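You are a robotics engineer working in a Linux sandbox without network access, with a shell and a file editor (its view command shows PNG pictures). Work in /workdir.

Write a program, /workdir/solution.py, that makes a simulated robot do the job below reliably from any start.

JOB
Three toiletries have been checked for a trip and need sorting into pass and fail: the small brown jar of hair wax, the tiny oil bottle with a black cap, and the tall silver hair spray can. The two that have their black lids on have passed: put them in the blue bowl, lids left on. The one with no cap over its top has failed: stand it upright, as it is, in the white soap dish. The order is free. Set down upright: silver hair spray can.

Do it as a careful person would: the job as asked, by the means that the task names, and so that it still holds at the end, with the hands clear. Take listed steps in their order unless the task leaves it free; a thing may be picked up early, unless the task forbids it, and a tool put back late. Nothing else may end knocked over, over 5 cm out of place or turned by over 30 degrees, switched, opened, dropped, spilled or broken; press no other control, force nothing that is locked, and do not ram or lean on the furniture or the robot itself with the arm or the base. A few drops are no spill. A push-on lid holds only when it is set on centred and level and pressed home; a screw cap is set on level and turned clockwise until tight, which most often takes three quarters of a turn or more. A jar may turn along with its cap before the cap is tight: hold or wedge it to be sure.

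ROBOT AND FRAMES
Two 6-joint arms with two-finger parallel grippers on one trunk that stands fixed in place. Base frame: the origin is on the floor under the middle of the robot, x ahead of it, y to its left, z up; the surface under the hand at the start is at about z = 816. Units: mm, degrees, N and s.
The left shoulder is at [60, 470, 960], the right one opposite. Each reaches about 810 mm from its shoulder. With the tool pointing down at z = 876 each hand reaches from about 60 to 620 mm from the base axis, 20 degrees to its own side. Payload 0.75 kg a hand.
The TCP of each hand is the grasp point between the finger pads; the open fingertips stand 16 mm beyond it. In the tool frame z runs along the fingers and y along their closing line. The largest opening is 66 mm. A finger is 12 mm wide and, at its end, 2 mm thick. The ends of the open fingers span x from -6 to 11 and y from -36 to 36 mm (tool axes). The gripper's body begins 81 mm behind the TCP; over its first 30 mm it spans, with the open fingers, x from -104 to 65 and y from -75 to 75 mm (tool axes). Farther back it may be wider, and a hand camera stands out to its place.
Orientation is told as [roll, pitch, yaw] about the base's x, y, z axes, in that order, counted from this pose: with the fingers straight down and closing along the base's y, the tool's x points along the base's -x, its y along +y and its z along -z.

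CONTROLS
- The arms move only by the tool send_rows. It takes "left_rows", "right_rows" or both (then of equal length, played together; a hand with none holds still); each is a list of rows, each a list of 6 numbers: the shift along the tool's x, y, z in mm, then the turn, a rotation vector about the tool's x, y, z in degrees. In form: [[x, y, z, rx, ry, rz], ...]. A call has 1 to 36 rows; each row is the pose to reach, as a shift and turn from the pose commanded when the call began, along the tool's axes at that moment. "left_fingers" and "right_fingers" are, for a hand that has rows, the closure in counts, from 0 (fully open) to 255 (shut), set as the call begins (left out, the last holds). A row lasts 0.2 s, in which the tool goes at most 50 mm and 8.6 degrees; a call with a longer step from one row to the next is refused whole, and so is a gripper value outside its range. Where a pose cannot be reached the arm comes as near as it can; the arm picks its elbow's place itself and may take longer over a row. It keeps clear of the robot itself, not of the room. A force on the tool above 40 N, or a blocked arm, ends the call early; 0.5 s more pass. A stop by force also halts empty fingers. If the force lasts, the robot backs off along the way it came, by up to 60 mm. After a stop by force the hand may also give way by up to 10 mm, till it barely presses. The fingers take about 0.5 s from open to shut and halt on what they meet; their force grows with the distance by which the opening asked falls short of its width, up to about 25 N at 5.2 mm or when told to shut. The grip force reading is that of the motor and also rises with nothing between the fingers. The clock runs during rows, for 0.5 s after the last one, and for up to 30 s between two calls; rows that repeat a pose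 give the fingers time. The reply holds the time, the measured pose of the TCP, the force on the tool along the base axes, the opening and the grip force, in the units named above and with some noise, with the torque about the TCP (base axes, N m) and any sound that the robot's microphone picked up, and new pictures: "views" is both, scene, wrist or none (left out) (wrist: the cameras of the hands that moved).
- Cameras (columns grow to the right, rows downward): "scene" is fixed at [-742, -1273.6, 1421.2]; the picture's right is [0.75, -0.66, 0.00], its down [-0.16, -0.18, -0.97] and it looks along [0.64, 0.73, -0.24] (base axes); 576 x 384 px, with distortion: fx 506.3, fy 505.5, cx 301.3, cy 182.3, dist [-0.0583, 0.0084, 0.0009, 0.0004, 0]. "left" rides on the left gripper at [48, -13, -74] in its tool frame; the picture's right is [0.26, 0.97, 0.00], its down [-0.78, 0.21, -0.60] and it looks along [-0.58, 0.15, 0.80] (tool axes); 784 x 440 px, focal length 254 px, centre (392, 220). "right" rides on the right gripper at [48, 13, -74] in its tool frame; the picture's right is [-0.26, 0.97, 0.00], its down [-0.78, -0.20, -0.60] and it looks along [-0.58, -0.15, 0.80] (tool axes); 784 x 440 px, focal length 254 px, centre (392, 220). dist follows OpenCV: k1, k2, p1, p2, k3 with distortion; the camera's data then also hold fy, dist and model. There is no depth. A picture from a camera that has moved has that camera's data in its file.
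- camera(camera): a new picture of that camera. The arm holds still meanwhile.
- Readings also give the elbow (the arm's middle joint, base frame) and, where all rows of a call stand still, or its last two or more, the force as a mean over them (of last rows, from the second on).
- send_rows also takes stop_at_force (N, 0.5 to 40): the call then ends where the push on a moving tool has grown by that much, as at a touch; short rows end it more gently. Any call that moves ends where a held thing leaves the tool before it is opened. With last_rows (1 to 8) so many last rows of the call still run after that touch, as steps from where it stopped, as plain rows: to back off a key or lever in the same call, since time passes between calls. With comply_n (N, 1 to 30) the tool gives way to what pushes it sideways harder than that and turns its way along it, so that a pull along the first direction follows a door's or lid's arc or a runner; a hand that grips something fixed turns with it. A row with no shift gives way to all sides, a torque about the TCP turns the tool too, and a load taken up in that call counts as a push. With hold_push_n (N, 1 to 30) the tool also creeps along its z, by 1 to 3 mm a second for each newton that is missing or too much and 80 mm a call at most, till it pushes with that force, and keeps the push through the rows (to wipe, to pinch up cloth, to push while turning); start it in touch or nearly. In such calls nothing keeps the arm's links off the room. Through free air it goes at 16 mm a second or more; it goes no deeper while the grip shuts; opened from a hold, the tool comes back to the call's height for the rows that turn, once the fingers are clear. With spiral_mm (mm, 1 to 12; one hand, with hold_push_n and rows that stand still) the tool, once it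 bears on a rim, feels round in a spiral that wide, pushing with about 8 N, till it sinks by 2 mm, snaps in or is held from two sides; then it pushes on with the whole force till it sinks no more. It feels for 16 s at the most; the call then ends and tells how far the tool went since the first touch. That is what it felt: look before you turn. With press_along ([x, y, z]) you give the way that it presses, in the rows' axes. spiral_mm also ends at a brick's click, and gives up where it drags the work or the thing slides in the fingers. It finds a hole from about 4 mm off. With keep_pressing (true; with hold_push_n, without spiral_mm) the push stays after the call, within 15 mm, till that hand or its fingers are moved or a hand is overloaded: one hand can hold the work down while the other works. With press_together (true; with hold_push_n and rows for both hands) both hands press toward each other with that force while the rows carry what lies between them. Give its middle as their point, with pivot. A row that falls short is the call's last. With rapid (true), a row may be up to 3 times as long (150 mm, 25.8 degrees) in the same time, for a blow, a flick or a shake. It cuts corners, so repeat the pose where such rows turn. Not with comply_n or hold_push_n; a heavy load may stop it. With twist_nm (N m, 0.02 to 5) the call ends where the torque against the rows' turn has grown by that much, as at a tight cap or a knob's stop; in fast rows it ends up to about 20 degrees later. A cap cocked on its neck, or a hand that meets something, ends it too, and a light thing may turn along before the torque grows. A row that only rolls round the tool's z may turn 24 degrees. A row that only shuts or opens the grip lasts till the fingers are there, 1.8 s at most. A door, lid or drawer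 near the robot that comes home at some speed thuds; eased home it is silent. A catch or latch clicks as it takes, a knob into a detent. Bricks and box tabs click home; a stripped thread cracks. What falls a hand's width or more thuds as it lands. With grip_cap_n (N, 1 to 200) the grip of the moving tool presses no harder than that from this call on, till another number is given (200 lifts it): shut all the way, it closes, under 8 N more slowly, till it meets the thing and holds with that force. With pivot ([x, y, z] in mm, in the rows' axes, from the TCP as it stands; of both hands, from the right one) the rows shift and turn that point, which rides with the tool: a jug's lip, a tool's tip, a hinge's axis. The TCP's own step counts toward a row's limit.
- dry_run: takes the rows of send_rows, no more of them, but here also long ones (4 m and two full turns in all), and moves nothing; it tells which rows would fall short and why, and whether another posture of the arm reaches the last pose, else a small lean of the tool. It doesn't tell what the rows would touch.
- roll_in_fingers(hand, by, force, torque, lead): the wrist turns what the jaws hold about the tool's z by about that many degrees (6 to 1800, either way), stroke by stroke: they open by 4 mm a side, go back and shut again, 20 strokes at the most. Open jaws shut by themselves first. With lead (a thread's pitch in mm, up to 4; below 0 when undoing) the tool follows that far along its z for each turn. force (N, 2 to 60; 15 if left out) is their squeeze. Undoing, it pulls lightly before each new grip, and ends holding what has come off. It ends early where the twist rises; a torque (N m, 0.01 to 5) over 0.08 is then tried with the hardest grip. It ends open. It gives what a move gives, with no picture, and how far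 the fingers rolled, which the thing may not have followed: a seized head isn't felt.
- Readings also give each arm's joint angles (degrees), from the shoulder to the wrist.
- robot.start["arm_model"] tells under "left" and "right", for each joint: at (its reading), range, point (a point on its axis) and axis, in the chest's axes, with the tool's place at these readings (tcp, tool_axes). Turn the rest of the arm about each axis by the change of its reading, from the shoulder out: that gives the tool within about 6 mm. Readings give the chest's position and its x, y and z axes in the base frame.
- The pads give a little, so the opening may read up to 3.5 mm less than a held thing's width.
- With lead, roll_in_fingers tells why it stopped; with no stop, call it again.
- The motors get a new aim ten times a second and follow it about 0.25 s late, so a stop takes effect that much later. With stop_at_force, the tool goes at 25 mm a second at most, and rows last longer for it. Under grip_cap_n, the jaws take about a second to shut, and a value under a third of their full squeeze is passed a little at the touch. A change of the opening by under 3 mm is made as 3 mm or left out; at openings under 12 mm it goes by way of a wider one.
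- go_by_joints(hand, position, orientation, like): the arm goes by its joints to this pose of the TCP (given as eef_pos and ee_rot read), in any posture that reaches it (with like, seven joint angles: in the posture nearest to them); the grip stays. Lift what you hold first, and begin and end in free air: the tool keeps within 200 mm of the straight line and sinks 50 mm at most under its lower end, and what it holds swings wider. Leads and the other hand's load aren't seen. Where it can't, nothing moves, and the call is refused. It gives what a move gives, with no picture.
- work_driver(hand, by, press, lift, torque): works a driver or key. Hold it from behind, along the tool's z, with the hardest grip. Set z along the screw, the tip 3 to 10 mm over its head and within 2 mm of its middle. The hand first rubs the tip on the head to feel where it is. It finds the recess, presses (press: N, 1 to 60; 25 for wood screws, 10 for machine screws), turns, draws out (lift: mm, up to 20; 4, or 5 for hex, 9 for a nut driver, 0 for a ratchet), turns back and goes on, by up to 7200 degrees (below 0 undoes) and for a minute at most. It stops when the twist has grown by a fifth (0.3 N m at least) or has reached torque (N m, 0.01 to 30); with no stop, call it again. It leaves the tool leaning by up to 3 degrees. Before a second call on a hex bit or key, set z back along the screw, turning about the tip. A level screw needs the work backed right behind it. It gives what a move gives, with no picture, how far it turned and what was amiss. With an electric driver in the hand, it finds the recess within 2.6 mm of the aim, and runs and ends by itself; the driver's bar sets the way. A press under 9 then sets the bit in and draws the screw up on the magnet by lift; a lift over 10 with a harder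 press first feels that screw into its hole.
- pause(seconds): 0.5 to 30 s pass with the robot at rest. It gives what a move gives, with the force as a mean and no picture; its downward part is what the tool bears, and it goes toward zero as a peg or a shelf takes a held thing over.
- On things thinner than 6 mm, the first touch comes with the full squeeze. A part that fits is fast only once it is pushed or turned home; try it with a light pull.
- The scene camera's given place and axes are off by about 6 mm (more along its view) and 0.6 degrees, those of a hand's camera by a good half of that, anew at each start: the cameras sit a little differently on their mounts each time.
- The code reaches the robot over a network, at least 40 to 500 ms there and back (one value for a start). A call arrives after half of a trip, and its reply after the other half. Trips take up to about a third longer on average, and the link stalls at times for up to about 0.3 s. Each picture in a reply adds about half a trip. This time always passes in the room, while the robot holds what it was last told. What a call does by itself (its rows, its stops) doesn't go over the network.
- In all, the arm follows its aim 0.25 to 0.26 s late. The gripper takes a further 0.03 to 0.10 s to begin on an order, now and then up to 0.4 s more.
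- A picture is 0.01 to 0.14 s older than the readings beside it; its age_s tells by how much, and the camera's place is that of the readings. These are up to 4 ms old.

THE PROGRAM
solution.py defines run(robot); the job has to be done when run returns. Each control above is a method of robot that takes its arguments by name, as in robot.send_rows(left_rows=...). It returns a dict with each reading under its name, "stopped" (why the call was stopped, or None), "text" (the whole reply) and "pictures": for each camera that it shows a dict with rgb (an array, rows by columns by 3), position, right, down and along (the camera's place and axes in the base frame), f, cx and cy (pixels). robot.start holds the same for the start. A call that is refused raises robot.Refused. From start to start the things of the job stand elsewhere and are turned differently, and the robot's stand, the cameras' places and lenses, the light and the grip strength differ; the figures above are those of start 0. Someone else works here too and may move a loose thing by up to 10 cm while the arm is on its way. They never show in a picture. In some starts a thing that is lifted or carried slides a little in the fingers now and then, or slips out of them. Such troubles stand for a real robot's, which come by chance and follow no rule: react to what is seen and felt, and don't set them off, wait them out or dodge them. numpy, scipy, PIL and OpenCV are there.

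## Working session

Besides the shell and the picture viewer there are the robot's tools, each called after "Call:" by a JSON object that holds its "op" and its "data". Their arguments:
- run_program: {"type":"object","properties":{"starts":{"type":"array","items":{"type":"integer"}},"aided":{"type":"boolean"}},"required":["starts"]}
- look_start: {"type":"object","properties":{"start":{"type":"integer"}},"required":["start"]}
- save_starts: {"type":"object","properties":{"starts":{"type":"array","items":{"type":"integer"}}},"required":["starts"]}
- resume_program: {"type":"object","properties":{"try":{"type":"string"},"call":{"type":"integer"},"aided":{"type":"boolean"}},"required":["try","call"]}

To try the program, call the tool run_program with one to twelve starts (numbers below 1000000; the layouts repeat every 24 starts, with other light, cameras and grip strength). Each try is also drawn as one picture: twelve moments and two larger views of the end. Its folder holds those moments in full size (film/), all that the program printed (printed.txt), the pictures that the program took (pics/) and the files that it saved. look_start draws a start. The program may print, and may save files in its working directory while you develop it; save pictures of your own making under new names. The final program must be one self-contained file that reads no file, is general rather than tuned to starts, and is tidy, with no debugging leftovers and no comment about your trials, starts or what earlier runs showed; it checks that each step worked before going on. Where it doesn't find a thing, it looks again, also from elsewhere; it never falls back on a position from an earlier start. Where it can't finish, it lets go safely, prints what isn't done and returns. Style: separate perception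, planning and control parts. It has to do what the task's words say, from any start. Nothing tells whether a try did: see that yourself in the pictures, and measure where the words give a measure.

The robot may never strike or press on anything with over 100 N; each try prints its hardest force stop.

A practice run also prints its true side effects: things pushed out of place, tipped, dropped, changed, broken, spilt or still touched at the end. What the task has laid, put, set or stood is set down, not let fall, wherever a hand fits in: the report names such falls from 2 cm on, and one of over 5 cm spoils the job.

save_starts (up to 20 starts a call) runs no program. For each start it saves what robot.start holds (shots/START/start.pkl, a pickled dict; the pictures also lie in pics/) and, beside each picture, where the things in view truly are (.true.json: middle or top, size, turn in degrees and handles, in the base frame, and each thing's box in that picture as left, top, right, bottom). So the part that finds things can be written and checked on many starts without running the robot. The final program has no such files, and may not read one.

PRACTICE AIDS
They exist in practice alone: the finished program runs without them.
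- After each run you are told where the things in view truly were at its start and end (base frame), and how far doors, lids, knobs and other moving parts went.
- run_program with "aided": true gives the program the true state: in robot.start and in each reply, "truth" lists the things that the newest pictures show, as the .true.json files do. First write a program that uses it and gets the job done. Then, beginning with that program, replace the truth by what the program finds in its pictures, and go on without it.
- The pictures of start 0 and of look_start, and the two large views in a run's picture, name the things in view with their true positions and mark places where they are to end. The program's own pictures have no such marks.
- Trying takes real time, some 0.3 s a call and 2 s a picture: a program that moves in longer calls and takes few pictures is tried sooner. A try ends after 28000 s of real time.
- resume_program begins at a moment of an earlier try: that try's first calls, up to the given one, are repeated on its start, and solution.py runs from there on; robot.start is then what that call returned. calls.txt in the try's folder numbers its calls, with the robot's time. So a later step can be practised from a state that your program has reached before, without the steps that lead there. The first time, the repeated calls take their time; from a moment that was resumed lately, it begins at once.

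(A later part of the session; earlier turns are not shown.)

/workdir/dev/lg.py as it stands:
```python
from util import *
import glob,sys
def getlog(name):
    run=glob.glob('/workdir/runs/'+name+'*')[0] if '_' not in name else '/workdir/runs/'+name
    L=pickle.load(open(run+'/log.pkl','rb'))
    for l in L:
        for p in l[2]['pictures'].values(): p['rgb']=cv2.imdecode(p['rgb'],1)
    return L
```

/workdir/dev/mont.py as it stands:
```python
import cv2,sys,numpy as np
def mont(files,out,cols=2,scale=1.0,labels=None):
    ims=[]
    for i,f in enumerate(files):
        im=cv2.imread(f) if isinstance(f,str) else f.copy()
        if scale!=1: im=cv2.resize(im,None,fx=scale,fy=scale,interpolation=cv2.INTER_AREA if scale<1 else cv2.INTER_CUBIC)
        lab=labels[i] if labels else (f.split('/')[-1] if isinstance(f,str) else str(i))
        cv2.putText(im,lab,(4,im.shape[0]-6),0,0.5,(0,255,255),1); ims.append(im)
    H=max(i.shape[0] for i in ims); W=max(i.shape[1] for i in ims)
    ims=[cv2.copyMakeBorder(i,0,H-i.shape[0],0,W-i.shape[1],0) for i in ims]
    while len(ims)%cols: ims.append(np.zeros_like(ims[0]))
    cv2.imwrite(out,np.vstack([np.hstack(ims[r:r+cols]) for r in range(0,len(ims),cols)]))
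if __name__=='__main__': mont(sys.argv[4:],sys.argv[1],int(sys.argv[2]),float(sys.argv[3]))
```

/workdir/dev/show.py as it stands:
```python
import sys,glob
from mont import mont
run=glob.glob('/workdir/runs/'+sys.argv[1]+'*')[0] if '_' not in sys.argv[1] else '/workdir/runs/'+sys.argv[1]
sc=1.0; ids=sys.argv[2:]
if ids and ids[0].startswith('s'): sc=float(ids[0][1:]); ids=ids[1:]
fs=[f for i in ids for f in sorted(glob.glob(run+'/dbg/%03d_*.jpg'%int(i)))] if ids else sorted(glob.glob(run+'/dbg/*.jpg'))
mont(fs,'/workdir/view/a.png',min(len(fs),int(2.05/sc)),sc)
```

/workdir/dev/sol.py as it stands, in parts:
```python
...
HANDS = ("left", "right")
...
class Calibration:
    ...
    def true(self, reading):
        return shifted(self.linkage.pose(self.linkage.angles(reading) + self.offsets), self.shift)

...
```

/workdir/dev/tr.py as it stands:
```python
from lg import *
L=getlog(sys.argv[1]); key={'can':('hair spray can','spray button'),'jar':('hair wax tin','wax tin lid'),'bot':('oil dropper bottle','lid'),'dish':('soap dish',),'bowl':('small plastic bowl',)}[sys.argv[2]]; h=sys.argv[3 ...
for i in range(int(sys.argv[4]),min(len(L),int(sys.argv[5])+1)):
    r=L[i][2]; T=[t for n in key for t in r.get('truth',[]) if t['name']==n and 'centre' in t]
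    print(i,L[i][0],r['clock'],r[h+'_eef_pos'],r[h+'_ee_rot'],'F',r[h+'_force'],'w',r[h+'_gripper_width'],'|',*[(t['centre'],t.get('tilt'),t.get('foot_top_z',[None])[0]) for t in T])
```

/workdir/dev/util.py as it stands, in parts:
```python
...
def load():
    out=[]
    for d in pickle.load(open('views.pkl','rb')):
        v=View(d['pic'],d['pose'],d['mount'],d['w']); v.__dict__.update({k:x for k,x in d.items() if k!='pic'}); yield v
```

```bash
cd /workdir/dev && cat > jumps.py <<'EOF'
from lg import *
KEEP=('hair spray can','hair wax tin','oil dropper bottle','small plastic bowl','soap dish')
for run in sorted(sum([glob.glob('/workdir/runs/'+a+'*') for a in sys.argv[1:]],[])):
    L=pickle.load(open(run+'/log.pkl','rb')); last={}; out=[]
    for i,l in enumerate(L):
        r=l[2]
        for t in r.get('truth',[]):
            if not isinstance(t,dict) or 'centre' not in t or 'lid' in t['name'] or 'button' in t['name']: continue
            c=np.array(t['centre'],float); n=t['name']
            d=min(np.linalg.norm(c-r[h+'_eef_pos']) for h in HANDS)
            if n in last and np.linalg.norm(c-last[n][0])>(6 if n in KEEP[3:] else 12) and ((d>75 and last[n][2]>75) or n not in KEEP[:3]): out.append(f'{n}[{last[n][1]}>{i}] {(c-last[n][0]).round()} d{last[n][2]:.0f}>{d:.0f}')
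            last[n]=(c,i,d)
    T={t['name']:t for l in L[:85] for t in l[2].get('truth',[]) if isinstance(t,dict) and 'centre' in t}
    print(run.split('/')[-1],out,'jar-bowl',(np.array(T['hair wax tin']['centre'])-T['small plastic bowl']['centre']).round())
EOF
python3 jumps.py 006 007; python3 tr.py 007_start3 can left 21 24;  python3 tr.py 007_start1 can left 19 23; python3 show.py 007_start5 s0.68 119 170 172
```

```text
006_start0 ['toothbrush[48>48] [70. 10.  0.] d407>436', 'toothbrush[48>49] [-70. -10.   0.] d436>407', 'toothbrush[49>49] [70. 10.  0.] d407>436', 'toothbrush[49>50] [-70. -10.   0.] d436>400', 'toothbrush[50>50] [70. 10.  0.] d400>425', 'toothbrush[50>51] [-70. -10.   0.] d425>400', 'toothbrush[51>51] [70. 10.  0.] d400>425', 'toothbrush[51>52] [-70. -10.   0.] d425>385', 'toothbrush[52>52] [70. 10.  0.] d385>410', 'toothbrush[52>53] [-70. -10.   0.] d410>385', 'toothbrush[53>53] [70. 10.  0.] d385>410', 'toothbrush[53>54] [-70. -10.   0.] d410>384', 'toothbrush[54>54] [70. 10.  0.] d384>410', 'toothbrush[54>55] [-70. -10.   0.] d410>382', 'toothbrush[55>55] [70. 10.  0.] d382>408', 'toothbrush[55>56] [-70. -10.   0.] d408>381', 'toothbrush[56>56] [70. 10.  0.] d381>407', 'toothbrush[56>57] [-70. -10.   0.] d407>381', 'toothbrush[57>57] [70. 10.  0.] d381>407', 'toothbrush[57>58] [-70. -10.   0.] d407>381', 'toothbrush[58>58] [70. 10.  0.] d381>407', 'toothbrush[58>59] [-70. -10.   0.] d407>381', 'toothbrush[59>59] [70. 10.  0.] d381>406', 'toothbrush[59>60] [-70. -10.   0.] d406>380', 'toothbrush[60>60] [70. 10.  0.] d380>406', 'toothbrush[60>61] [-70. -10.   0.] d406>380', 'toothbrush[61>61] [70. 10.  0.] d380>406', 'toothbrush[61>62] [-70. -10.   0.] d406>380', 'toothbrush[62>62] [70. 10.  0.] d380>406', 'toothbrush[62>63] [-70. -10.   0.] d406>379',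 'toothbrush[63>63] [70. 10.  0.] d379>405', 'toothbrush[63>64] [-70. -10.   0.] d405>395', 'toothbrush[64>64] [70. 10.  0.] d395>422', 'toothbrush[64>65] [-70. -10.   0.] d422>395', 'toothbrush[65>65] [70. 10.  0.] d395>423', 'toothbrush[65>77] [-70. -10.   0.] d423>409', 'toothbrush[77>77] [70. 10.  0.] d409>445', 'toothbrush[77>78] [-70. -10.   0.] d445>409', 'toothbrush[78>78] [70. 10.  0.] d409>445', 'toothbrush[78>79] [-70. -10.   0.] d445>395', 'toothbrush[79>79] [70. 10.  0.] d395>429', 'toothbrush[79>80] [-70. -10.   0.] d429>395', 'toothbrush[80>80] [70. 10.  0.] d395>428', 'toothbrush[80>81] [-70. -10.   0.] d428>380', 'toothbrush[81>81] [70. 10.  0.] d380>414', 'toothbrush[81>82] [-70. -10.   0.] d414>380', 'toothbrush[82>82] [70. 10.  0.] d380>414', 'toothbrush[82>83] [-70. -10.   0.] d414>378', 'toothbrush[83>83] [70. 10.  0.] d378>412', 'toothbrush[83>84] [-70. -10.   0.] d412>375', 'toothbrush[84>84] [70. 10.  0.] d375>409', 'toothbrush[84>85] [-70. -10.   0.] d409>377', 'toothbrush[85>85] [70. 10.  0.] d377>411', 'toothbrush[85>86] [-70. -10.   0.] d411>377', 'toothbrush[86>86] [70. 10.  0.] d377>411', 'toothbrush[86>87] [-70. -10.   0.] d411>375', 'toothbrush[87>87] [70. 10.  0.] d375>409', 'toothbrush[87>88] [-70. -10.   0.] d409>375', 'toothbrush[88>88] [70. 10.  0.] d375>409', 'toothbrush[88>89] [-70. -10.   0.] d409>374', 'toothbrush[89>89] [70. 10.  0.] d374>409', 'toothbrush[89>90] [-70. -10.   0.] d409>373', 'toothbrush[90>90] [70. 10.  0.] d373>408', 'toothbrush[90>91] [-70. -10.   0.] d408>375', 'toothbrush[91>91] [70. 10.  0.] d375>409', 'toothbrush[91>92] [-70. -10.   0.] d409>375', 'toothbrush[92>92] [70. 10.  0.] d375>410', 'toothbrush[92>93] [-70. -10.   0.] d410>375', 'toothbrush[93>93] [70. 10.  0.] d375>409', 'toothbrush[93>94] [-70. -10.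   0.] d409>374', 'toothbrush[94>94] [70. 10.  0.] d374>408', 'toothbrush[94>95] [-70. -10.   0.] d408>391', 'toothbrush[95>95] [70. 10.  0.] d391>427', 'toothbrush[95>96] [-70. -10.   0.] d427>391', 'toothbrush[96>96] [70. 10.  0.] d391>427', 'toothbrush[96>97] [-70. -10.   0.] d427>453'] jar-bowl [9. 8. 5.]
006_start11 ['toothbrush[10>10] [70. 10.  0.] d407>447', 'toothbrush[10>11] [-70. -10.   0.] d447>407', 'toothbrush[11>11] [70. 10.  0.] d407>447', 'toothbrush[11>12] [-70. -10.   0.] d447>407', 'toothbrush[12>12] [70. 10.  0.] d407>447', 'toothbrush[12>13] [-70. -10.   0.] d447>407', 'toothbrush[13>13] [70. 10.  0.] d407>447', 'toothbrush[13>14] [-70. -10.   0.] d447>407', 'toothbrush[14>14] [70. 10.  0.] d407>447', 'toothbrush[14>15] [-70. -10.   0.] d447>407', 'toothbrush[15>15] [70. 10.  0.] d407>447', 'toothbrush[15>16] [-70. -10.   0.] d447>407', 'toothbrush[16>16] [70. 10.  0.] d407>447', 'toothbrush[16>17] [-70. -10.   0.] d447>407', 'toothbrush[17>17] [70. 10.  0.] d407>447', 'toothbrush[17>18] [-70. -10.   0.] d447>407', 'toothbrush[18>18] [70. 10.  0.] d407>448', 'toothbrush[18>19] [-70. -10.   0.] d448>407', 'toothbrush[19>19] [70. 10.  0.] d407>448', 'toothbrush[19>20] [-70. -10.   0.] d448>407', 'toothbrush[20>20] [70. 10.  0.] d407>448', 'toothbrush[20>21] [-70. -10.   0.] d448>407', 'toothbrush[21>21] [70. 10.  0.] d407>448', 'toothbrush[21>22] [-70. -10.   0.] d448>408', 'toothbrush[22>22] [70. 10.  0.] d408>448', 'toothbrush[22>23] [-70. -10.   0.] d448>408', 'toothbrush[23>23] [70. 10.  0.] d408>448', 'toothbrush[23>24] [-70. -10.   0.] d448>408', 'toothbrush[24>24] [70. 10.  0.] d408>448', 'toothbrush[24>25] [-70. -10.   0.] d448>408', 'toothbrush[25>25] [70. 10.  0.] d408>448', 'toothbrush[25>26] [-70. -10.   0.] d448>408', 'toothbrush[26>26] [70.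 10.  0.] d408>448', 'toothbrush[26>27] [-70. -10.   0.] d448>408', 'toothbrush[27>27] [70. 10.  0.] d408>448', 'toothbrush[27>28] [-70. -10.   0.] d448>408', 'toothbrush[28>28] [70. 10.  0.] d408>448', 'toothbrush[28>29] [-70. -10.   0.] d448>408', 'toothbrush[29>29] [70. 10.  0.] d408>448', 'toothbrush[29>30] [-70. -10.   0.] d448>408', 'toothbrush[30>30] [70. 10.  0.] d408>448', 'toothbrush[30>31] [-70. -10.   0.] d448>408', 'toothbrush[31>31] [70. 10.  0.] d408>448', 'toothbrush[31>32] [-70. -10.   0.] d448>408', 'toothbrush[32>32] [70. 10.  0.] d408>448', 'toothbrush[32>33] [-70. -10.   0.] d448>408', 'toothbrush[33>33] [70. 10.  0.] d408>449', 'toothbrush[33>34] [-70. -10.   0.] d449>408', 'toothbrush[34>34] [70. 10.  0.] d408>449', 'toothbrush[34>35] [-70. -10.   0.] d449>408', 'toothbrush[35>35] [70. 10.  0.] d408>449', 'toothbrush[35>36] [-70. -10.   0.] d449>408', 'toothbrush[36>36] [70. 10.  0.] d408>449', 'toothbrush[36>37] [-70. -10.   0.] d449>408', 'toothbrush[37>37] [70. 10.  0.] d408>449', 'toothbrush[37>38] [-70. -10.   0.] d449>408', 'toothbrush[38>38] [70. 10.  0.] d408>449', 'toothbrush[38>39] [-70. -10.   0.] d449>408', 'toothbrush[39>39] [70. 10.  0.] d408>449', 'toothbrush[39>40] [-70. -10.   0.] d449>409', 'toothbrush[40>40] [70. 10.  0.] d409>449', 'toothbrush[40>51] [-70. -10.   0.] d449>438', 'toothbrush[55>55] [70. 10.  0.] d432>452', 'toothbrush[55>56] [-70. -10.   0.] d452>431', 'toothbrush[56>56] [70. 10.  0.] d431>452', 'toothbrush[56>57] [-70. -10.   0.] d452>432', 'toothbrush[57>57] [70. 10.  0.] d432>453', 'toothbrush[57>58] [-70. -10.   0.] d453>430', 'toothbrush[58>58] [70. 10.  0.] d430>451', 'toothbrush[58>59] [-70. -10.   0.] d451>430', 'toothbrush[59>59] [70. 10.  0.] d430>450', 'toothbrush[59>60] [-70. -10.   0.] d450>429', 'toothbrush[60>60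] [70. 10.  0.] d429>450', 'toothbrush[60>61] [-70. -10.   0.] d450>430', 'toothbrush[61>61] [70. 10.  0.] d430>451', 'toothbrush[61>62] [-70. -10.   0.] d451>428', 'toothbrush[62>62] [70. 10.  0.] d428>449', 'toothbrush[62>63] [-70. -10.   0.] d449>428', 'toothbrush[63>63] [70. 10.  0.] d428>449', 'toothbrush[63>64] [-70. -10.   0.] d449>427', 'toothbrush[64>64] [70. 10.  0.] d427>448', 'toothbrush[64>65] [-70. -10.   0.] d448>427', 'toothbrush[65>65] [70. 10.  0.] d427>447', 'toothbrush[65>66] [-70. -10.   0.] d447>427', 'toothbrush[66>66] [70. 10.  0.] d427>448', 'toothbrush[66>67] [-70. -10.   0.] d448>426', 'toothbrush[67>67] [70. 10.  0.] d426>447', 'toothbrush[67>68] [-70. -10.   0.] d447>449', 'toothbrush[81>81] [70. 10.  0.] d424>455', 'toothbrush[81>82] [-70. -10.   0.] d455>424', 'toothbrush[82>82] [70. 10.  0.] d424>455', 'toothbrush[82>83] [-70. -10.   0.] d455>423', 'toothbrush[83>83] [70. 10.  0.] d423>450', 'toothbrush[83>84] [-70. -10.   0.] d450>423', 'toothbrush[84>84] [70. 10.  0.] d423>450', 'toothbrush[84>85] [-70. -10.   0.] d450>409', 'toothbrush[85>85] [70. 10.  0.] d409>436', 'toothbrush[85>86] [-70. -10.   0.] d436>409', 'toothbrush[86>86] [70. 10.  0.] d409>436', 'toothbrush[86>87] [-70. -10.   0.] d436>404', 'toothbrush[87>87] [70. 10.  0.] d404>432', 'toothbrush[87>88] [-70. -10.   0.] d432>405', 'toothbrush[88>88] [70. 10.  0.] d405>433', 'toothbrush[88>89] [-70. -10.   0.] d433>404', 'toothbrush[89>89] [70. 10.  0.] d404>433', 'toothbrush[89>90] [-70. -10.   0.] d433>404', 'toothbrush[90>90] [70. 10.  0.] d404>432', 'toothbrush[90>91] [-70. -10.   0.] d432>403', 'toothbrush[91>91] [70. 10.  0.] d403>431', 'toothbrush[91>92] [-70. -10.   0.] d431>402', 'toothbrush[92>92] [70. 10.  0.] d402>430', 'toothbrush[92>93] [-70. -10.   0.] d430>401',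 'toothbrush[93>93] [70. 10.  0.] d401>429', 'toothbrush[93>94] [-70. -10.   0.] d429>402', 'toothbrush[94>94] [70. 10.  0.] d402>430', 'toothbrush[94>95] [-70. -10.   0.] d430>402', 'toothbrush[95>95] [70. 10.  0.] d402>431', 'toothbrush[95>96] [-70. -10.   0.] d431>403', 'toothbrush[96>96] [70. 10.  0.] d403>431', 'toothbrush[96>97] [-70. -10.   0.] d431>402', 'toothbrush[97>97] [70. 10.  0.] d402>431', 'toothbrush[97>98] [-70. -10.   0.] d431>401', 'toothbrush[98>98] [70. 10.  0.] d401>430', 'toothbrush[98>99] [-70. -10.   0.] d430>413', 'toothbrush[99>99] [70. 10.  0.] d413>445', 'toothbrush[99>100] [-70. -10.   0.] d445>414', 'toothbrush[100>100] [70. 10.  0.] d414>446', 'toothbrush[100>103] [-70. -10.   0.] d446>404', 'toothbrush[103>103] [70. 10.  0.] d404>444'] jar-bowl [11.  9.  5.]
006_start2 ['toothbrush[0>0] [70. 10.  0.] d253>295', 'toothbrush[0>1] [-70. -10.   0.] d295>323', 'toothbrush[1>1] [70. 10.  0.] d323>357', 'toothbrush[1>2] [-70. -10.   0.] d357>323', 'toothbrush[2>2] [70. 10.  0.] d323>357', 'toothbrush[2>3] [-70. -10.   0.] d357>324', 'toothbrush[3>3] [70. 10.  0.] d324>357', 'toothbrush[3>4] [-70. -10.   0.] d357>324', 'toothbrush[4>4] [70. 10.  0.] d324>357', 'toothbrush[4>5] [-70. -10.   0.] d357>324', 'toothbrush[5>5] [70. 10.  0.] d324>357', 'toothbrush[5>10] [-70. -10.   0.] d357>405', 'toothbrush[10>10] [70. 10.  0.] d405>450', 'toothbrush[10>11] [-70. -10.   0.] d450>405', 'toothbrush[11>11] [70. 10.  0.] d405>449', 'toothbrush[11>12] [-70. -10.   0.] d449>405', 'toothbrush[12>12] [70. 10.  0.] d405>449', 'toothbrush[12>13] [-70. -10.   0.] d449>405', 'toothbrush[13>13] [70. 10.  0.] d405>449', 'toothbrush[13>14] [-70. -10.   0.] d449>405', 'toothbrush[14>14] [70. 10.  0.] d405>450', 'toothbrush[14>15] [-70. -10.   0.] d450>405', 'toothbrush[15>15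] [70. 10.  0.] d405>450', 'toothbrush[15>16] [-70. -10.   0.] d450>405', 'toothbrush[16>16] [70. 10.  0.] d405>450', 'toothbrush[16>17] [-70. -10.   0.] d450>405', 'toothbrush[17>17] [70. 10.  0.] d405>450', 'toothbrush[17>18] [-70. -10.   0.] d450>405', 'toothbrush[18>18] [70. 10.  0.] d405>450', 'toothbrush[18>19] [-70. -10.   0.] d450>405', 'toothbrush[19>19] [70. 10.  0.] d405>450', 'toothbrush[19>20] [-70. -10.   0.] d450>406', 'toothbrush[20>20] [70. 10.  0.] d406>450', 'toothbrush[20>21] [-70. -10.   0.] d450>406', 'toothbrush[21>21] [70. 10.  0.] d406>450', 'toothbrush[21>22] [-70. -10.   0.] d450>406', 'toothbrush[22>22] [70. 10.  0.] d406>451', 'toothbrush[22>23] [-70. -10.   0.] d451>406', 'toothbrush[23>23] [70. 10.  0.] d406>451', 'toothbrush[23>24] [-70. -10.   0.] d451>406', 'toothbrush[24>24] [70. 10.  0.] d406>451', 'toothbrush[24>25] [-70. -10.   0.] d451>406', 'toothbrush[40>50] [70. 10.  0.] d407>434', 'toothbrush[51>69] [-70. -10.   0.] d421>447'] jar-bowl [9. 7. 5.]
007_start1 ['toothbrush[10>10] [70. 10.  0.] d409>451', 'toothbrush[10>11] [-70. -10.   0.] d451>409', 'toothbrush[11>11] [70. 10.  0.] d409>450', 'toothbrush[11>12] [-70. -10.   0.] d450>409', 'toothbrush[12>12] [70. 10.  0.] d409>450', 'toothbrush[12>13] [-70. -10.   0.] d450>409', 'toothbrush[13>13] [70. 10.  0.] d409>450', 'toothbrush[13>14] [-70. -10.   0.] d450>409', 'toothbrush[14>14] [70. 10.  0.] d409>451', 'toothbrush[14>15] [-70. -10.   0.] d451>409', 'toothbrush[15>15] [70. 10.  0.] d409>451', 'toothbrush[15>16] [-70. -10.   0.] d451>409', 'toothbrush[16>16] [70. 10.  0.] d409>451', 'toothbrush[16>17] [-70. -10.   0.] d451>409', 'toothbrush[17>17] [70. 10.  0.] d409>451', 'toothbrush[17>18] [-70. -10.   0.] d451>409', 'toothbrush[18>18] [70. 10.  0.] d409>451', 'toothbrush[18>19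] [-70. -10.   0.] d451>409', 'toothbrush[19>19] [70. 10.  0.] d409>451', 'toothbrush[19>20] [-70. -10.   0.] d451>409', 'toothbrush[20>20] [70. 10.  0.] d409>451', 'toothbrush[20>21] [-70. -10.   0.] d451>409', 'toothbrush[21>21] [70. 10.  0.] d409>451', 'hair spray can[21>22] [166.  60. -85.] d94>190', 'toothbrush[21>22] [-70. -10.   0.] d451>409', 'toothbrush[22>22] [70. 10.  0.] d409>451', 'toothbrush[22>23] [-70. -10.   0.] d451>409', 'toothbrush[23>23] [70. 10.  0.] d409>451', 'toothbrush[23>24] [-70. -10.   0.] d451>409', 'toothbrush[24>24] [70. 10.  0.] d409>451', 'toothbrush[24>25] [-70. -10.   0.] d451>409', 'toothbrush[25>25] [70. 10.  0.] d409>451', 'toothbrush[25>26] [-70. -10.   0.] d451>409', 'toothbrush[26>26] [70. 10.  0.] d409>451', 'toothbrush[26>27] [-70. -10.   0.] d451>409', 'toothbrush[27>27] [70. 10.  0.] d409>451', 'toothbrush[27>28] [-70. -10.   0.] d451>409', 'toothbrush[28>28] [70. 10.  0.] d409>451', 'toothbrush[28>29] [-70. -10.   0.] d451>409', 'toothbrush[29>29] [70. 10.  0.] d409>451', 'toothbrush[29>30] [-70. -10.   0.] d451>409', 'toothbrush[30>30] [70. 10.  0.] d409>451', 'toothbrush[30>31] [-70. -10.   0.] d451>409', 'toothbrush[31>31] [70. 10.  0.] d409>451', 'toothbrush[31>32] [-70. -10.   0.] d451>409', 'toothbrush[32>32] [70. 10.  0.] d409>451', 'toothbrush[32>33] [-70. -10.   0.] d451>409', 'toothbrush[33>33] [70. 10.  0.] d409>451', 'toothbrush[33>34] [-70. -10.   0.] d451>409', 'toothbrush[34>34] [70. 10.  0.] d409>451', 'toothbrush[34>35] [-70. -10.   0.] d451>409', 'toothbrush[35>35] [70. 10.  0.] d409>451', 'toothbrush[35>36] [-70. -10.   0.] d451>409', 'toothbrush[36>36] [70. 10.  0.] d409>451', 'toothbrush[36>37] [-70. -10.   0.] d451>409', 'toothbrush[37>37] [70. 10.  0.] d409>451', 'toothbrush[37>38] [-70. -10.   0.] d451>409',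 'toothbrush[38>38] [70. 10.  0.] d409>451', 'toothbrush[38>39] [-70. -10.   0.] d451>409', 'toothbrush[39>39] [70. 10.  0.] d409>451', 'toothbrush[39>40] [-70. -10.   0.] d451>409', 'toothbrush[40>40] [70. 10.  0.] d409>451', 'toothbrush[40>41] [-70. -10.   0.] d451>409', 'toothbrush[41>41] [70. 10.  0.] d409>451', 'toothbrush[41>42] [-70. -10.   0.] d451>409', 'toothbrush[42>42] [70. 10.  0.] d409>451', 'toothbrush[42>43] [-70. -10.   0.] d451>409', 'toothbrush[43>43] [70. 10.  0.] d409>451', 'toothbrush[43>44] [-70. -10.   0.] d451>409', 'toothbrush[44>44] [70. 10.  0.] d409>451', 'toothbrush[44>45] [-70. -10.   0.] d451>409', 'toothbrush[45>45] [70. 10.  0.] d409>451', 'toothbrush[45>55] [-70. -10.   0.] d451>405', 'toothbrush[55>55] [70. 10.  0.] d405>428', 'toothbrush[55>56] [-70. -10.   0.] d428>405', 'toothbrush[56>56] [70. 10.  0.] d405>428', 'toothbrush[56>57] [-70. -10.   0.] d428>405', 'toothbrush[57>57] [70. 10.  0.] d405>422', 'toothbrush[57>58] [-70. -10.   0.] d422>405', 'toothbrush[58>58] [70. 10.  0.] d405>422', 'toothbrush[58>59] [-70. -10.   0.] d422>390', 'toothbrush[59>59] [70. 10.  0.] d390>408', 'toothbrush[59>60] [-70. -10.   0.] d408>390', 'toothbrush[60>60] [70. 10.  0.] d390>408', 'toothbrush[60>61] [-70. -10.   0.] d408>389', 'toothbrush[61>61] [70. 10.  0.] d389>407', 'toothbrush[61>62] [-70. -10.   0.] d407>387', 'toothbrush[62>62] [70. 10.  0.] d387>405', 'toothbrush[62>63] [-70. -10.   0.] d405>386', 'toothbrush[63>63] [70. 10.  0.] d386>404', 'toothbrush[63>64] [-70. -10.   0.] d404>386', 'toothbrush[64>64] [70. 10.  0.] d386>404', 'toothbrush[64>65] [-70. -10.   0.] d404>386', 'toothbrush[65>65] [70. 10.  0.] d386>404', 'toothbrush[65>66] [-70. -10.   0.] d404>386', 'toothbrush[66>66] [70. 10.  0.] d386>404', 'toothbrush[66>67] [-70. -10.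   0.] d404>386', 'toothbrush[67>67] [70. 10.  0.] d386>404', 'toothbrush[67>68] [-70. -10.   0.] d404>386', 'toothbrush[68>68] [70. 10.  0.] d386>404', 'toothbrush[68>69] [-70. -10.   0.] d404>398', 'toothbrush[69>69] [70. 10.  0.] d398>419', 'toothbrush[69>70] [-70. -10.   0.] d419>399', 'toothbrush[70>70] [70. 10.  0.] d399>419', 'toothbrush[70>71] [-70. -10.   0.] d419>452', 'toothbrush[73>73] [70. 10.  0.] d411>453', 'toothbrush[73>74] [-70. -10.   0.] d453>412', 'toothbrush[74>74] [70. 10.  0.] d412>453', 'toothbrush[74>75] [-70. -10.   0.] d453>412', 'toothbrush[75>75] [70. 10.  0.] d412>453', 'toothbrush[75>76] [-70. -10.   0.] d453>412', 'toothbrush[131>131] [70. 10.  0.] d430>455', 'toothbrush[131>132] [-70. -10.   0.] d455>430', 'toothbrush[132>132] [70. 10.  0.] d430>455', 'toothbrush[132>133] [-70. -10.   0.] d455>402', 'toothbrush[133>133] [70. 10.  0.] d402>425', 'toothbrush[133>134] [-70. -10.   0.] d425>402', 'toothbrush[134>134] [70. 10.  0.] d402>424', 'toothbrush[134>135] [-70. -10.   0.] d424>394', 'toothbrush[135>135] [70. 10.  0.] d394>414', 'toothbrush[135>136] [-70. -10.   0.] d414>394', 'toothbrush[136>136] [70. 10.  0.] d394>414', 'toothbrush[136>230] [-70. -10.   0.] d414>415'] jar-bowl [8. 5. 5.]
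< truncated lines 5-11 >
...brush[72>72] [70. 10.  0.] d404>444', 'toothbrush[72>73] [-70. -10.   0.] d444>404', 'toothbrush[73>73] [70. 10.  0.] d404>444', 'toothbrush[73>74] [-70. -10.   0.] d444>404', 'toothbrush[74>74] [70. 10.  0.] d404>444', 'toothbrush[74>75] [-70. -10.   0.] d444>404', 'toothbrush[75>75] [70. 10.  0.] d404>444', 'toothbrush[75>76] [-70. -10.   0.] d444>404', 'toothbrush[76>76] [70. 10.  0.] d404>444', 'toothbrush[76>77] [-70. -10.   0.] d444>404', 'toothbrush[77>77] [70. 10.  0.] d404>444', 'toothbrush[77>78] [-70. -10.   0.] d444>404', 'toothbrush[78>78] [70. 10.  0.] d404>444', 'toothbrush[78>79] [-70. -10.   0.] d444>405', 'toothbrush[79>79] [70. 10.  0.] d405>444', 'toothbrush[79>80] [-70. -10.   0.] d444>405', 'toothbrush[80>80] [70. 10.  0.] d405>444', 'toothbrush[80>81] [-70. -10.   0.] d444>405', 'toothbrush[81>81] [70. 10.  0.] d405>445', 'toothbrush[81>82] [-70. -10.   0.] d445>405', 'toothbrush[82>82] [70. 10.  0.] d405>445', 'toothbrush[82>83] [-70. -10.   0.] d445>405', 'toothbrush[83>83] [70. 10.  0.] d405>445', 'toothbrush[83>84] [-70. -10.   0.] d445>405', 'toothbrush[84>84] [70. 10.  0.] d405>445', 'toothbrush[84>85] [-70. -10.   0.] d445>405', 'toothbrush[85>85] [70. 10.  0.] d405>445', 'toothbrush[85>86] [-70. -10.   0.] d445>405', 'toothbrush[86>86] [70. 10.  0.] d405>445', 'toothbrush[86>87] [-70. -10.   0.] d445>405', 'toothbrush[87>87] [70. 10.  0.] d405>445', 'toothbrush[87>88] [-70. -10.   0.] d445>405', 'toothbrush[88>88] [70. 10.  0.] d405>445', 'toothbrush[88>89] [-70. -10.   0.] d445>405', 'toothbrush[89>89] [70. 10.  0.] d405>445', 'toothbrush[89>90] [-70. -10.   0.] d445>405', 'toothbrush[90>90] [70. 10.  0.] d405>445', 'toothbrush[90>91] [-70. -10.   0.] d445>406', 'toothbrush[91>91] [70. 10.  0.] d406>446', 'toothbrush[91>116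] [-70. -10.   0.] d446>403', 'toothbrush[116>116] [70. 10.  0.] d403>443', 'toothbrush[116>117] [-70. -10.   0.] d443>403', 'toothbrush[117>117] [70. 10.  0.] d403>443', 'toothbrush[117>118] [-70. -10.   0.] d443>403', 'toothbrush[118>118] [70. 10.  0.] d403>443', 'toothbrush[118>119] [-70. -10.   0.] d443>403', 'toothbrush[119>119] [70. 10.  0.] d403>443', 'toothbrush[119>120] [-70. -10.   0.] d443>403', 'toothbrush[120>120] [70. 10.  0.] d403>443', 'toothbrush[120>121] [-70. -10.   0.] d443>403', 'toothbrush[121>121] [70. 10.  0.] d403>443', 'toothbrush[121>122] [-70. -10.   0.] d443>403', 'toothbrush[122>122] [70. 10.  0.] d403>443', 'toothbrush[122>123] [-70. -10.   0.] d443>403', 'toothbrush[123>123] [70. 10.  0.] d403>443', 'toothbrush[123>124] [-70. -10.   0.] d443>404', 'toothbrush[124>124] [70. 10.  0.] d404>444', 'toothbrush[124>125] [-70. -10.   0.] d444>404', 'toothbrush[125>125] [70. 10.  0.] d404>444', 'toothbrush[125>126] [-70. -10.   0.] d444>404', 'toothbrush[126>126] [70. 10.  0.] d404>444', 'toothbrush[126>127] [-70. -10.   0.] d444>404', 'toothbrush[127>127] [70. 10.  0.] d404>444', 'toothbrush[127>128] [-70. -10.   0.] d444>404', 'toothbrush[128>128] [70. 10.  0.] d404>444', 'toothbrush[128>129] [-70. -10.   0.] d444>404', 'toothbrush[129>129] [70. 10.  0.] d404>444', 'toothbrush[129>130] [-70. -10.   0.] d444>404', 'toothbrush[130>130] [70. 10.  0.] d404>444', 'toothbrush[130>131] [-70. -10.   0.] d444>404', 'toothbrush[131>131] [70. 10.  0.] d404>444', 'toothbrush[131>132] [-70. -10.   0.] d444>404', 'toothbrush[132>132] [70. 10.  0.] d404>444', 'toothbrush[132>133] [-70. -10.   0.] d444>404', 'toothbrush[133>133] [70. 10.  0.] d404>444', 'toothbrush[133>134] [-70. -10.   0.] d444>404', 'toothbrush[134>134] [70. 10.  0.] d404>444', 'toothbrush[134>135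] [-70. -10.   0.] d444>404', 'toothbrush[135>135] [70. 10.  0.] d404>444', 'toothbrush[135>136] [-70. -10.   0.] d444>404', 'toothbrush[136>136] [70. 10.  0.] d404>444', 'toothbrush[136>137] [-70. -10.   0.] d444>404', 'toothbrush[137>137] [70. 10.  0.] d404>444', 'toothbrush[137>138] [-70. -10.   0.] d444>404', 'toothbrush[138>138] [70. 10.  0.] d404>444', 'toothbrush[138>139] [-70. -10.   0.] d444>404', 'toothbrush[139>139] [70. 10.  0.] d404>445', 'toothbrush[139>140] [-70. -10.   0.] d445>405', 'toothbrush[140>140] [70. 10.  0.] d405>445', 'toothbrush[140>141] [-70. -10.   0.] d445>405', 'toothbrush[141>141] [70. 10.  0.] d405>445', 'toothbrush[141>142] [-70. -10.   0.] d445>405', 'toothbrush[142>142] [70. 10.  0.] d405>445', 'toothbrush[142>143] [-70. -10.   0.] d445>405', 'toothbrush[143>143] [70. 10.  0.] d405>445', 'toothbrush[143>144] [-70. -10.   0.] d445>405', 'toothbrush[144>144] [70. 10.  0.] d405>445', 'toothbrush[144>145] [-70. -10.   0.] d445>405', 'toothbrush[145>145] [70. 10.  0.] d405>445', 'toothbrush[145>146] [-70. -10.   0.] d445>405', 'toothbrush[146>146] [70. 10.  0.] d405>445', 'toothbrush[146>147] [-70. -10.   0.] d445>405', 'toothbrush[147>147] [70. 10.  0.] d405>445', 'toothbrush[147>148] [-70. -10.   0.] d445>405', 'toothbrush[148>148] [70. 10.  0.] d405>445', 'toothbrush[148>149] [-70. -10.   0.] d445>405', 'toothbrush[149>149] [70. 10.  0.] d405>446', 'toothbrush[149>150] [-70. -10.   0.] d446>405', 'toothbrush[150>150] [70. 10.  0.] d405>446', 'toothbrush[150>151] [-70. -10.   0.] d446>405', 'toothbrush[151>151] [70. 10.  0.] d405>446', 'toothbrush[151>152] [-70. -10.   0.] d446>406', 'toothbrush[152>152] [70. 10.  0.] d406>446', 'toothbrush[152>153] [-70. -10.   0.] d446>406', 'toothbrush[153>153] [70. 10.  0.] d406>446', 'toothbrush[153>154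] [-70. -10.   0.] d446>406', 'toothbrush[154>154] [70. 10.  0.] d406>446', 'toothbrush[154>155] [-70. -10.   0.] d446>406', 'toothbrush[155>155] [70. 10.  0.] d406>446', 'toothbrush[155>156] [-70. -10.   0.] d446>406', 'toothbrush[156>156] [70. 10.  0.] d406>446', 'toothbrush[156>157] [-70. -10.   0.] d446>406', 'toothbrush[157>157] [70. 10.  0.] d406>446', 'toothbrush[157>158] [-70. -10.   0.] d446>406', 'toothbrush[158>158] [70. 10.  0.] d406>446', 'toothbrush[158>159] [-70. -10.   0.] d446>406', 'toothbrush[159>159] [70. 10.  0.] d406>446', 'toothbrush[159>160] [-70. -10.   0.] d446>406', 'toothbrush[160>160] [70. 10.  0.] d406>446', 'toothbrush[160>161] [-70. -10.   0.] d446>405', 'toothbrush[161>161] [70. 10.  0.] d405>446', 'toothbrush[161>162] [-70. -10.   0.] d446>405', 'toothbrush[162>162] [70. 10.  0.] d405>446', 'toothbrush[162>163] [-70. -10.   0.] d446>405', 'toothbrush[163>163] [70. 10.  0.] d405>446', 'toothbrush[163>164] [-70. -10.   0.] d446>405', 'toothbrush[164>164] [70. 10.  0.] d405>446', 'toothbrush[164>165] [-70. -10.   0.] d446>405', 'toothbrush[165>165] [70. 10.  0.] d405>446', 'toothbrush[165>166] [-70. -10.   0.] d446>406', 'toothbrush[166>166] [70. 10.  0.] d406>446', 'toothbrush[166>167] [-70. -10.   0.] d446>406', 'toothbrush[167>167] [70. 10.  0.] d406>446', 'toothbrush[167>168] [-70. -10.   0.] d446>406', 'toothbrush[168>168] [70. 10.  0.] d406>446', 'toothbrush[168>169] [-70. -10.   0.] d446>406', 'toothbrush[169>169] [70. 10.  0.] d406>446', 'toothbrush[169>170] [-70. -10.   0.] d446>406', 'toothbrush[170>170] [70. 10.  0.] d406>446', 'toothbrush[170>171] [-70. -10.   0.] d446>406', 'toothbrush[171>171] [70. 10.  0.] d406>446', 'toothbrush[171>172] [-70. -10.   0.] d446>406', 'toothbrush[172>172] [70. 10.  0.] d406>446', 'toothbrush[172>173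] [-70. -10.   0.] d446>406', 'toothbrush[173>173] [70. 10.  0.] d406>446', 'toothbrush[173>174] [-70. -10.   0.] d446>406', 'toothbrush[174>174] [70. 10.  0.] d406>446', 'toothbrush[174>175] [-70. -10.   0.] d446>406', 'toothbrush[175>175] [70. 10.  0.] d406>446', 'toothbrush[175>176] [-70. -10.   0.] d446>406', 'toothbrush[176>176] [70. 10.  0.] d406>446', 'toothbrush[176>177] [-70. -10.   0.] d446>406', 'toothbrush[177>177] [70. 10.  0.] d406>446', 'toothbrush[177>178] [-70. -10.   0.] d446>406', 'toothbrush[178>178] [70. 10.  0.] d406>446', 'toothbrush[178>179] [-70. -10.   0.] d446>406', 'toothbrush[179>179] [70. 10.  0.] d406>446', 'toothbrush[179>180] [-70. -10.   0.] d446>406', 'toothbrush[180>180] [70. 10.  0.] d406>446', 'toothbrush[180>181] [-70. -10.   0.] d446>406', 'toothbrush[181>181] [70. 10.  0.] d406>446', 'toothbrush[181>182] [-70. -10.   0.] d446>406', 'toothbrush[182>182] [70. 10.  0.] d406>446', 'toothbrush[182>183] [-70. -10.   0.] d446>406', 'toothbrush[183>183] [70. 10.  0.] d406>446', 'toothbrush[183>184] [-70. -10.   0.] d446>406', 'toothbrush[184>184] [70. 10.  0.] d406>446', 'toothbrush[184>185] [-70. -10.   0.] d446>406', 'toothbrush[185>185] [70. 10.  0.] d406>446', 'toothbrush[185>186] [-70. -10.   0.] d446>406', 'toothbrush[186>186] [70. 10.  0.] d406>446', 'toothbrush[186>187] [-70. -10.   0.] d446>406', 'toothbrush[187>187] [70. 10.  0.] d406>446', 'toothbrush[187>188] [-70. -10.   0.] d446>406', 'toothbrush[188>188] [70. 10.  0.] d406>446', 'toothbrush[188>189] [-70. -10.   0.] d446>406', 'toothbrush[189>189] [70. 10.  0.] d406>446', 'toothbrush[189>190] [-70. -10.   0.] d446>406', 'toothbrush[190>190] [70. 10.  0.] d406>446', 'toothbrush[190>191] [-70. -10.   0.] d446>406', 'toothbrush[191>191] [70. 10.  0.] d406>446', 'toothbrush[191>192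] [-70. -10.   0.] d446>406', 'toothbrush[192>192] [70. 10.  0.] d406>446', 'toothbrush[192>193] [-70. -10.   0.] d446>406', 'toothbrush[193>193] [70. 10.  0.] d406>446', 'toothbrush[193>194] [-70. -10.   0.] d446>406', 'toothbrush[194>194] [70. 10.  0.] d406>446', 'toothbrush[194>195] [-70. -10.   0.] d446>406', 'toothbrush[195>195] [70. 10.  0.] d406>446', 'toothbrush[195>196] [-70. -10.   0.] d446>406', 'toothbrush[196>196] [70. 10.  0.] d406>446', 'toothbrush[196>197] [-70. -10.   0.] d446>406', 'toothbrush[197>197] [70. 10.  0.] d406>446', 'toothbrush[197>198] [-70. -10.   0.] d446>406', 'toothbrush[198>198] [70. 10.  0.] d406>446', 'toothbrush[198>199] [-70. -10.   0.] d446>406', 'toothbrush[199>199] [70. 10.  0.] d406>446', 'toothbrush[199>200] [-70. -10.   0.] d446>406', 'toothbrush[200>200] [70. 10.  0.] d406>446', 'toothbrush[200>201] [-70. -10.   0.] d446>406', 'toothbrush[201>201] [70. 10.  0.] d406>446', 'toothbrush[201>202] [-70. -10.   0.] d446>406', 'toothbrush[202>202] [70. 10.  0.] d406>446', 'toothbrush[202>203] [-70. -10.   0.] d446>406', 'toothbrush[203>203] [70. 10.  0.] d406>446', 'toothbrush[203>204] [-70. -10.   0.] d446>406', 'toothbrush[204>204] [70. 10.  0.] d406>446', 'toothbrush[204>205] [-70. -10.   0.] d446>406', 'toothbrush[205>205] [70. 10.  0.] d406>446', 'toothbrush[205>206] [-70. -10.   0.] d446>406', 'toothbrush[206>206] [70. 10.  0.] d406>446', 'toothbrush[206>207] [-70. -10.   0.] d446>406', 'toothbrush[207>207] [70. 10.  0.] d406>446', 'toothbrush[207>208] [-70. -10.   0.] d446>406', 'toothbrush[208>208] [70. 10.  0.] d406>446', 'toothbrush[208>209] [-70. -10.   0.] d446>406', 'toothbrush[209>209] [70. 10.  0.] d406>446', 'toothbrush[209>210] [-70. -10.   0.] d446>406', 'toothbrush[210>210] [70. 10.  0.] d406>446', 'toothbrush[210>211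] [-70. -10.   0.] d446>406', 'toothbrush[211>211] [70. 10.  0.] d406>446', 'toothbrush[211>212] [-70. -10.   0.] d446>406', 'toothbrush[212>212] [70. 10.  0.] d406>446', 'toothbrush[212>213] [-70. -10.   0.] d446>406', 'toothbrush[213>213] [70. 10.  0.] d406>446', 'toothbrush[213>214] [-70. -10.   0.] d446>406', 'toothbrush[214>214] [70. 10.  0.] d406>446', 'toothbrush[214>215] [-70. -10.   0.] d446>406', 'toothbrush[215>215] [70. 10.  0.] d406>446', 'toothbrush[215>216] [-70. -10.   0.] d446>406', 'toothbrush[216>216] [70. 10.  0.] d406>446', 'toothbrush[216>217] [-70. -10.   0.] d446>406', 'toothbrush[217>217] [70. 10.  0.] d406>446'] jar-bowl [10.  8.  7.]
21 move<_move 52.5 [278.7, 319.9, 957.2] [1.8, -8.2, -38.2] F [1.8, 0.1, 7.4] w 66.0 | ([275.0, 314.0, 910.0], 0, 816.0) ([275.0, 314.0, 1013.0], None, None)
22 grip<pick 54.0 [279.6, 319.5, 956.7] [1.9, -8.4, -38.3] F [1.1, -1.4, 9.8] w 45.5 | ([275.0, 313.0, 910.0], 0, 816.0) ([276.0, 313.0, 1013.0], None, None)
23 move<_move 57.4 [358.6, 290.5, 1025.8] [2.4, -8.1, -23.5] F [-0.2, 1.2, -0.8] w 0.0 | ([379.0, 283.0, 839.0], 90, 810.0) ([475.0, 247.0, 839.0], None, None)
24 grip<recover 59.1 [358.7, 290.6, 1025.8] [2.4, -8.1, -23.5] F [0.0, 0.5, -1.3] w 66.0 | ([379.0, 283.0, 839.0], 90, 810.0) ([475.0, 247.0, 839.0], None, None)
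19 grip<pick 48.5 [424.1, 221.9, 958.7] [-1.6, -10.7, -31.1] F [7.2, -3.2, 12.3] w 45.2 | ([422.0, 220.0, 910.0], 1, 816.0) ([421.0, 219.0, 1013.0], None, None)
20 move<_move 52.5 [274.5, 281.6, 1032.5] [-1.2, -10.2, -21.4] F [10.4, -8.0, 0.5] w 39.4 | ([271.0, 277.0, 940.0], 2, 845.0) ([273.0, 280.0, 1043.0], None, None)
21 shoot<look 53.3 [274.2, 281.6, 1032.4] [-1.1, -10.2, -21.4] F [10.0, -8.5, 0.2] w 39.4 | ([271.0, 277.0, 939.0], 2, 845.0) ([273.0, 280.0, 1042.0], None, None)
22 move<_move 56.9 [334.3, 346.5, 1013.0] [-1.0, -11.2, -20.6] F [2.6, -2.8, 4.0] w 0.0 | ([437.0, 337.0, 854.0], 101, 804.0) ([522.0, 282.0, 833.0], None, None)
23 grip<recover 58.5 [334.4, 346.9, 1013.0] [-1.1, -11.2, -20.6] F [1.3, -1.5, 0.7] w 65.9 | ([436.0, 335.0, 854.0], 102, 803.0) ([520.0, 280.0, 833.0], None, None)
```

View /workdir/view/a.png

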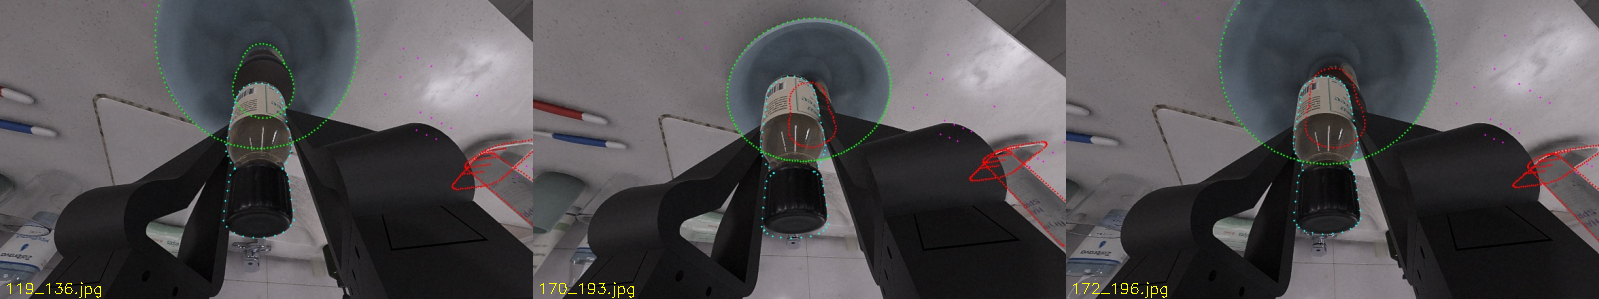

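```bash
cd /workdir/dev && sed -i "s/or 'button' in t\['name'\]: continue/or 'button' in t['name'] or 'brush' in t['name']: continue/" jumps.py && python3 jumps.py 006 007 | cut -c1-330; for r in 006_start0 006_start11; do for k in bowl jar bot; do python3 tr.py $r $k right 85 200 | tail -1 | sed 's/.*|//'; done; done; python3 - <<'EOF'
import json,glob
names={}
for s in range(24):
    T={}
    for f in glob.glob(f'/workdir/shots/{s}/pics/*.true.json'):
        d=json.load(open(f)); d=d if isinstance(d,list) else d.get('things',d)
        for t in d:
            if 'centre' in t: T[t['name']]=t
    if s==0: print({k:(v['centre'],v.get('size')) for k,v in T.items()})
    print(s,*[(n[:4],[int(x) for x in T[n]['centre'][:2]]) for n in ('hair spray can','soap dish','hair wax tin','pumice stone','small plastic bowl') if n in T])
EOF
```

```text
006_start0 [] jar-bowl [9. 8. 5.]
006_start11 [] jar-bowl [11.  9.  5.]
006_start2 [] jar-bowl [9. 7. 5.]
007_start1 ['hair spray can[21>22] [166.  60. -85.] d94>190'] jar-bowl [8. 5. 5.]
007_start2 [] jar-bowl [7. 8. 5.]
007_start3 [] jar-bowl [  7. 161.  -2.]
007_start4 [] jar-bowl [10.  6.  5.]
007_start5 [] jar-bowl [8. 7. 5.]
007_start6 [] jar-bowl [ 7. 10.  5.]
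007_start7 [] jar-bowl [6. 8. 5.]
007_start8 [] jar-bowl [10.  8.  7.]
 ([355.0, -264.0, 852.0], 0, 816.0)
 ([366.0, -254.0, 857.0], 0, 823.0) ([366.0, -254.0, 887.0], 0, 879.0)
 ([333.0, -280.0, 864.0], 2, 823.0) ([333.0, -279.0, 898.0], 2, 889.0)
 ([364.0, -168.0, 852.0], 0, 816.0)
 ([376.0, -158.0, 857.0], 0, 823.0) ([376.0, -158.0, 887.0], 0, 879.0)
 ([346.0, -187.0, 864.0], 1, 824.0) ([346.0, -187.0, 899.0], 1, 889.0)
{'hair wax tin': ([283.0, -90.0, 850.0], [52.0, 52.0, 68.0]), 'small plastic bowl': ([355.0, -263.0, 852.0], [170.0, 166.0, 71.0]), 'oil dropper bottle': ([243.0, -10.0, 856.0], [32.0, 32.0, 80.0]), 'hair spray can': ([443.0, 9.0, 910.0], [46.0, 46.0, 188.0]), 'wax tin lid': ([283.0, -90.0, 880.0], [56.0, 56.0, 16.0]), 'spray button': ([443.0, 9.0, 1013.0], None), 'lid': ([243.0, -10.0, 890.0], [24.0, 24.0, 18.0]), 'pumice stone': ([393.0, -80.0, 833.0], [88.0, 58.0, 33.0]), 'soap dish': ([439.0, 181.0, 828.0], [125.0, 90.0, 24.0])}
0 ('hair', [443, 9]) ('soap', [439, 181]) ('hair', [283, -90]) ('pumi', [393, -80]) ('smal', [355, -263])
1 ('hair', [422, 221]) ('soap', [334, 346]) ('hair', [330, 27]) ('pumi', [440, 37]) ('smal', [394, -204])
2 ('hair', [416, 199]) ('soap', [375, 355]) ('hair', [330, 79]) ('pumi', [440, 89]) ('smal', [371, -170])
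3 ('hair', [275, 314]) ('soap', [420, 351]) ('hair', [330, 81]) ('pumi', [440, 91]) ('smal', [323, -80])
4 ('hair', [306, 111]) ('soap', [378, 298]) ('hair', [380, -39]) ('pumi', [490, -29]) ('smal', [448, -236])
5 ('hair', [414, 130]) ('soap', [428, 268]) ('hair', [380, 7]) ('pumi', [490, 17]) ('smal', [418, -196])
6 ('hair', [472, 232]) ('soap', [455, 365]) ('hair', [330, 42]) ('pumi', [440, 52]) ('smal', [310, -148])
7 ('hair', [358, 153]) ('soap', [351, 385]) ('hair', [330, 31]) ('smal', [343, -119])
8 ('hair', [446, 73]) ('soap', [310, 268]) ('hair', [366, -40]) ('pumi', [476, -30]) ('smal', [351, -207])
9 ('hair', [375, 219]) ('soap', [370, 352]) ('hair', [330, 19]) ('pumi', [440, 29]) ('smal', [384, -181])
10 ('hair', [408, 130]) ('soap', [416, 277]) ('hair', [330, -3]) ('pumi', [440, 7]) ('smal', [327, -221])
11 ('hair', [278, 163]) ('soap', [368, 361]) ('hair', [330, 20]) ('pumi', [440, 30]) ('smal', [366, -162])
12 ('hair', [416, 147]) ('soap', [329, 264]) ('hair', [294, 10]) ('pumi', [404, 20]) ('smal', [413, -173])
13 ('hair', [280, 181]) ('soap', [347, 339]) ('hair', [330, 24]) ('pumi', [440, 34]) ('smal', [333, -187])
14 ('hair', [419, 182]) ('soap', [443, 298]) ('hair', [330, 39]) ('pumi', [440, 49]) ('smal', [343, -127])
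15 ('hair', [417, 71]) ('soap', [309, 293]) ('hair', [361, -90]) ('pumi', [471, -80]) ('smal', [402, -259])
16 ('hair', [412, 112]) ('soap', [286, 284]) ('hair', [281, -40]) ('pumi', [391, -30]) ('smal', [349, -217])
17 ('hair', [289, 158]) ('soap', [434, 203]) ('hair', [330, 11]) ('pumi', [440, 21]) ('smal', [346, -216])
18 ('hair', [418, 231]) ('soap', [280, 348]) ('hair', [330, 8]) ('pumi', [440, 18]) ('smal', [312, -203])
19 ('hair', [447, 239]) ('soap', [292, 216]) ('hair', [365, -40]) ('pumi', [475, -30]) ('smal', [362, -216])
20 ('hair', [409, 66]) ('soap', [308, 247]) ('hair', [283, -90]) ('pumi', [393, -80]) ('smal', [363, -253])
21 ('hair', [505, 171]) ('soap', [445, 309]) ('hair', [410, -90]) ('pumi', [520, -80]) ('smal', [390, -261])
22 ('hair', [385, 58]) ('soap', [413, 332]) ('hair', [294, -40]) ('pumi', [404, -30]) ('smal', [339, -214])
23 ('hair', [391, 73]) ('soap', [390, 190]) ('hair', [346, -40]) ('pumi', [456, -30]) ('smal', [385, -208])
```

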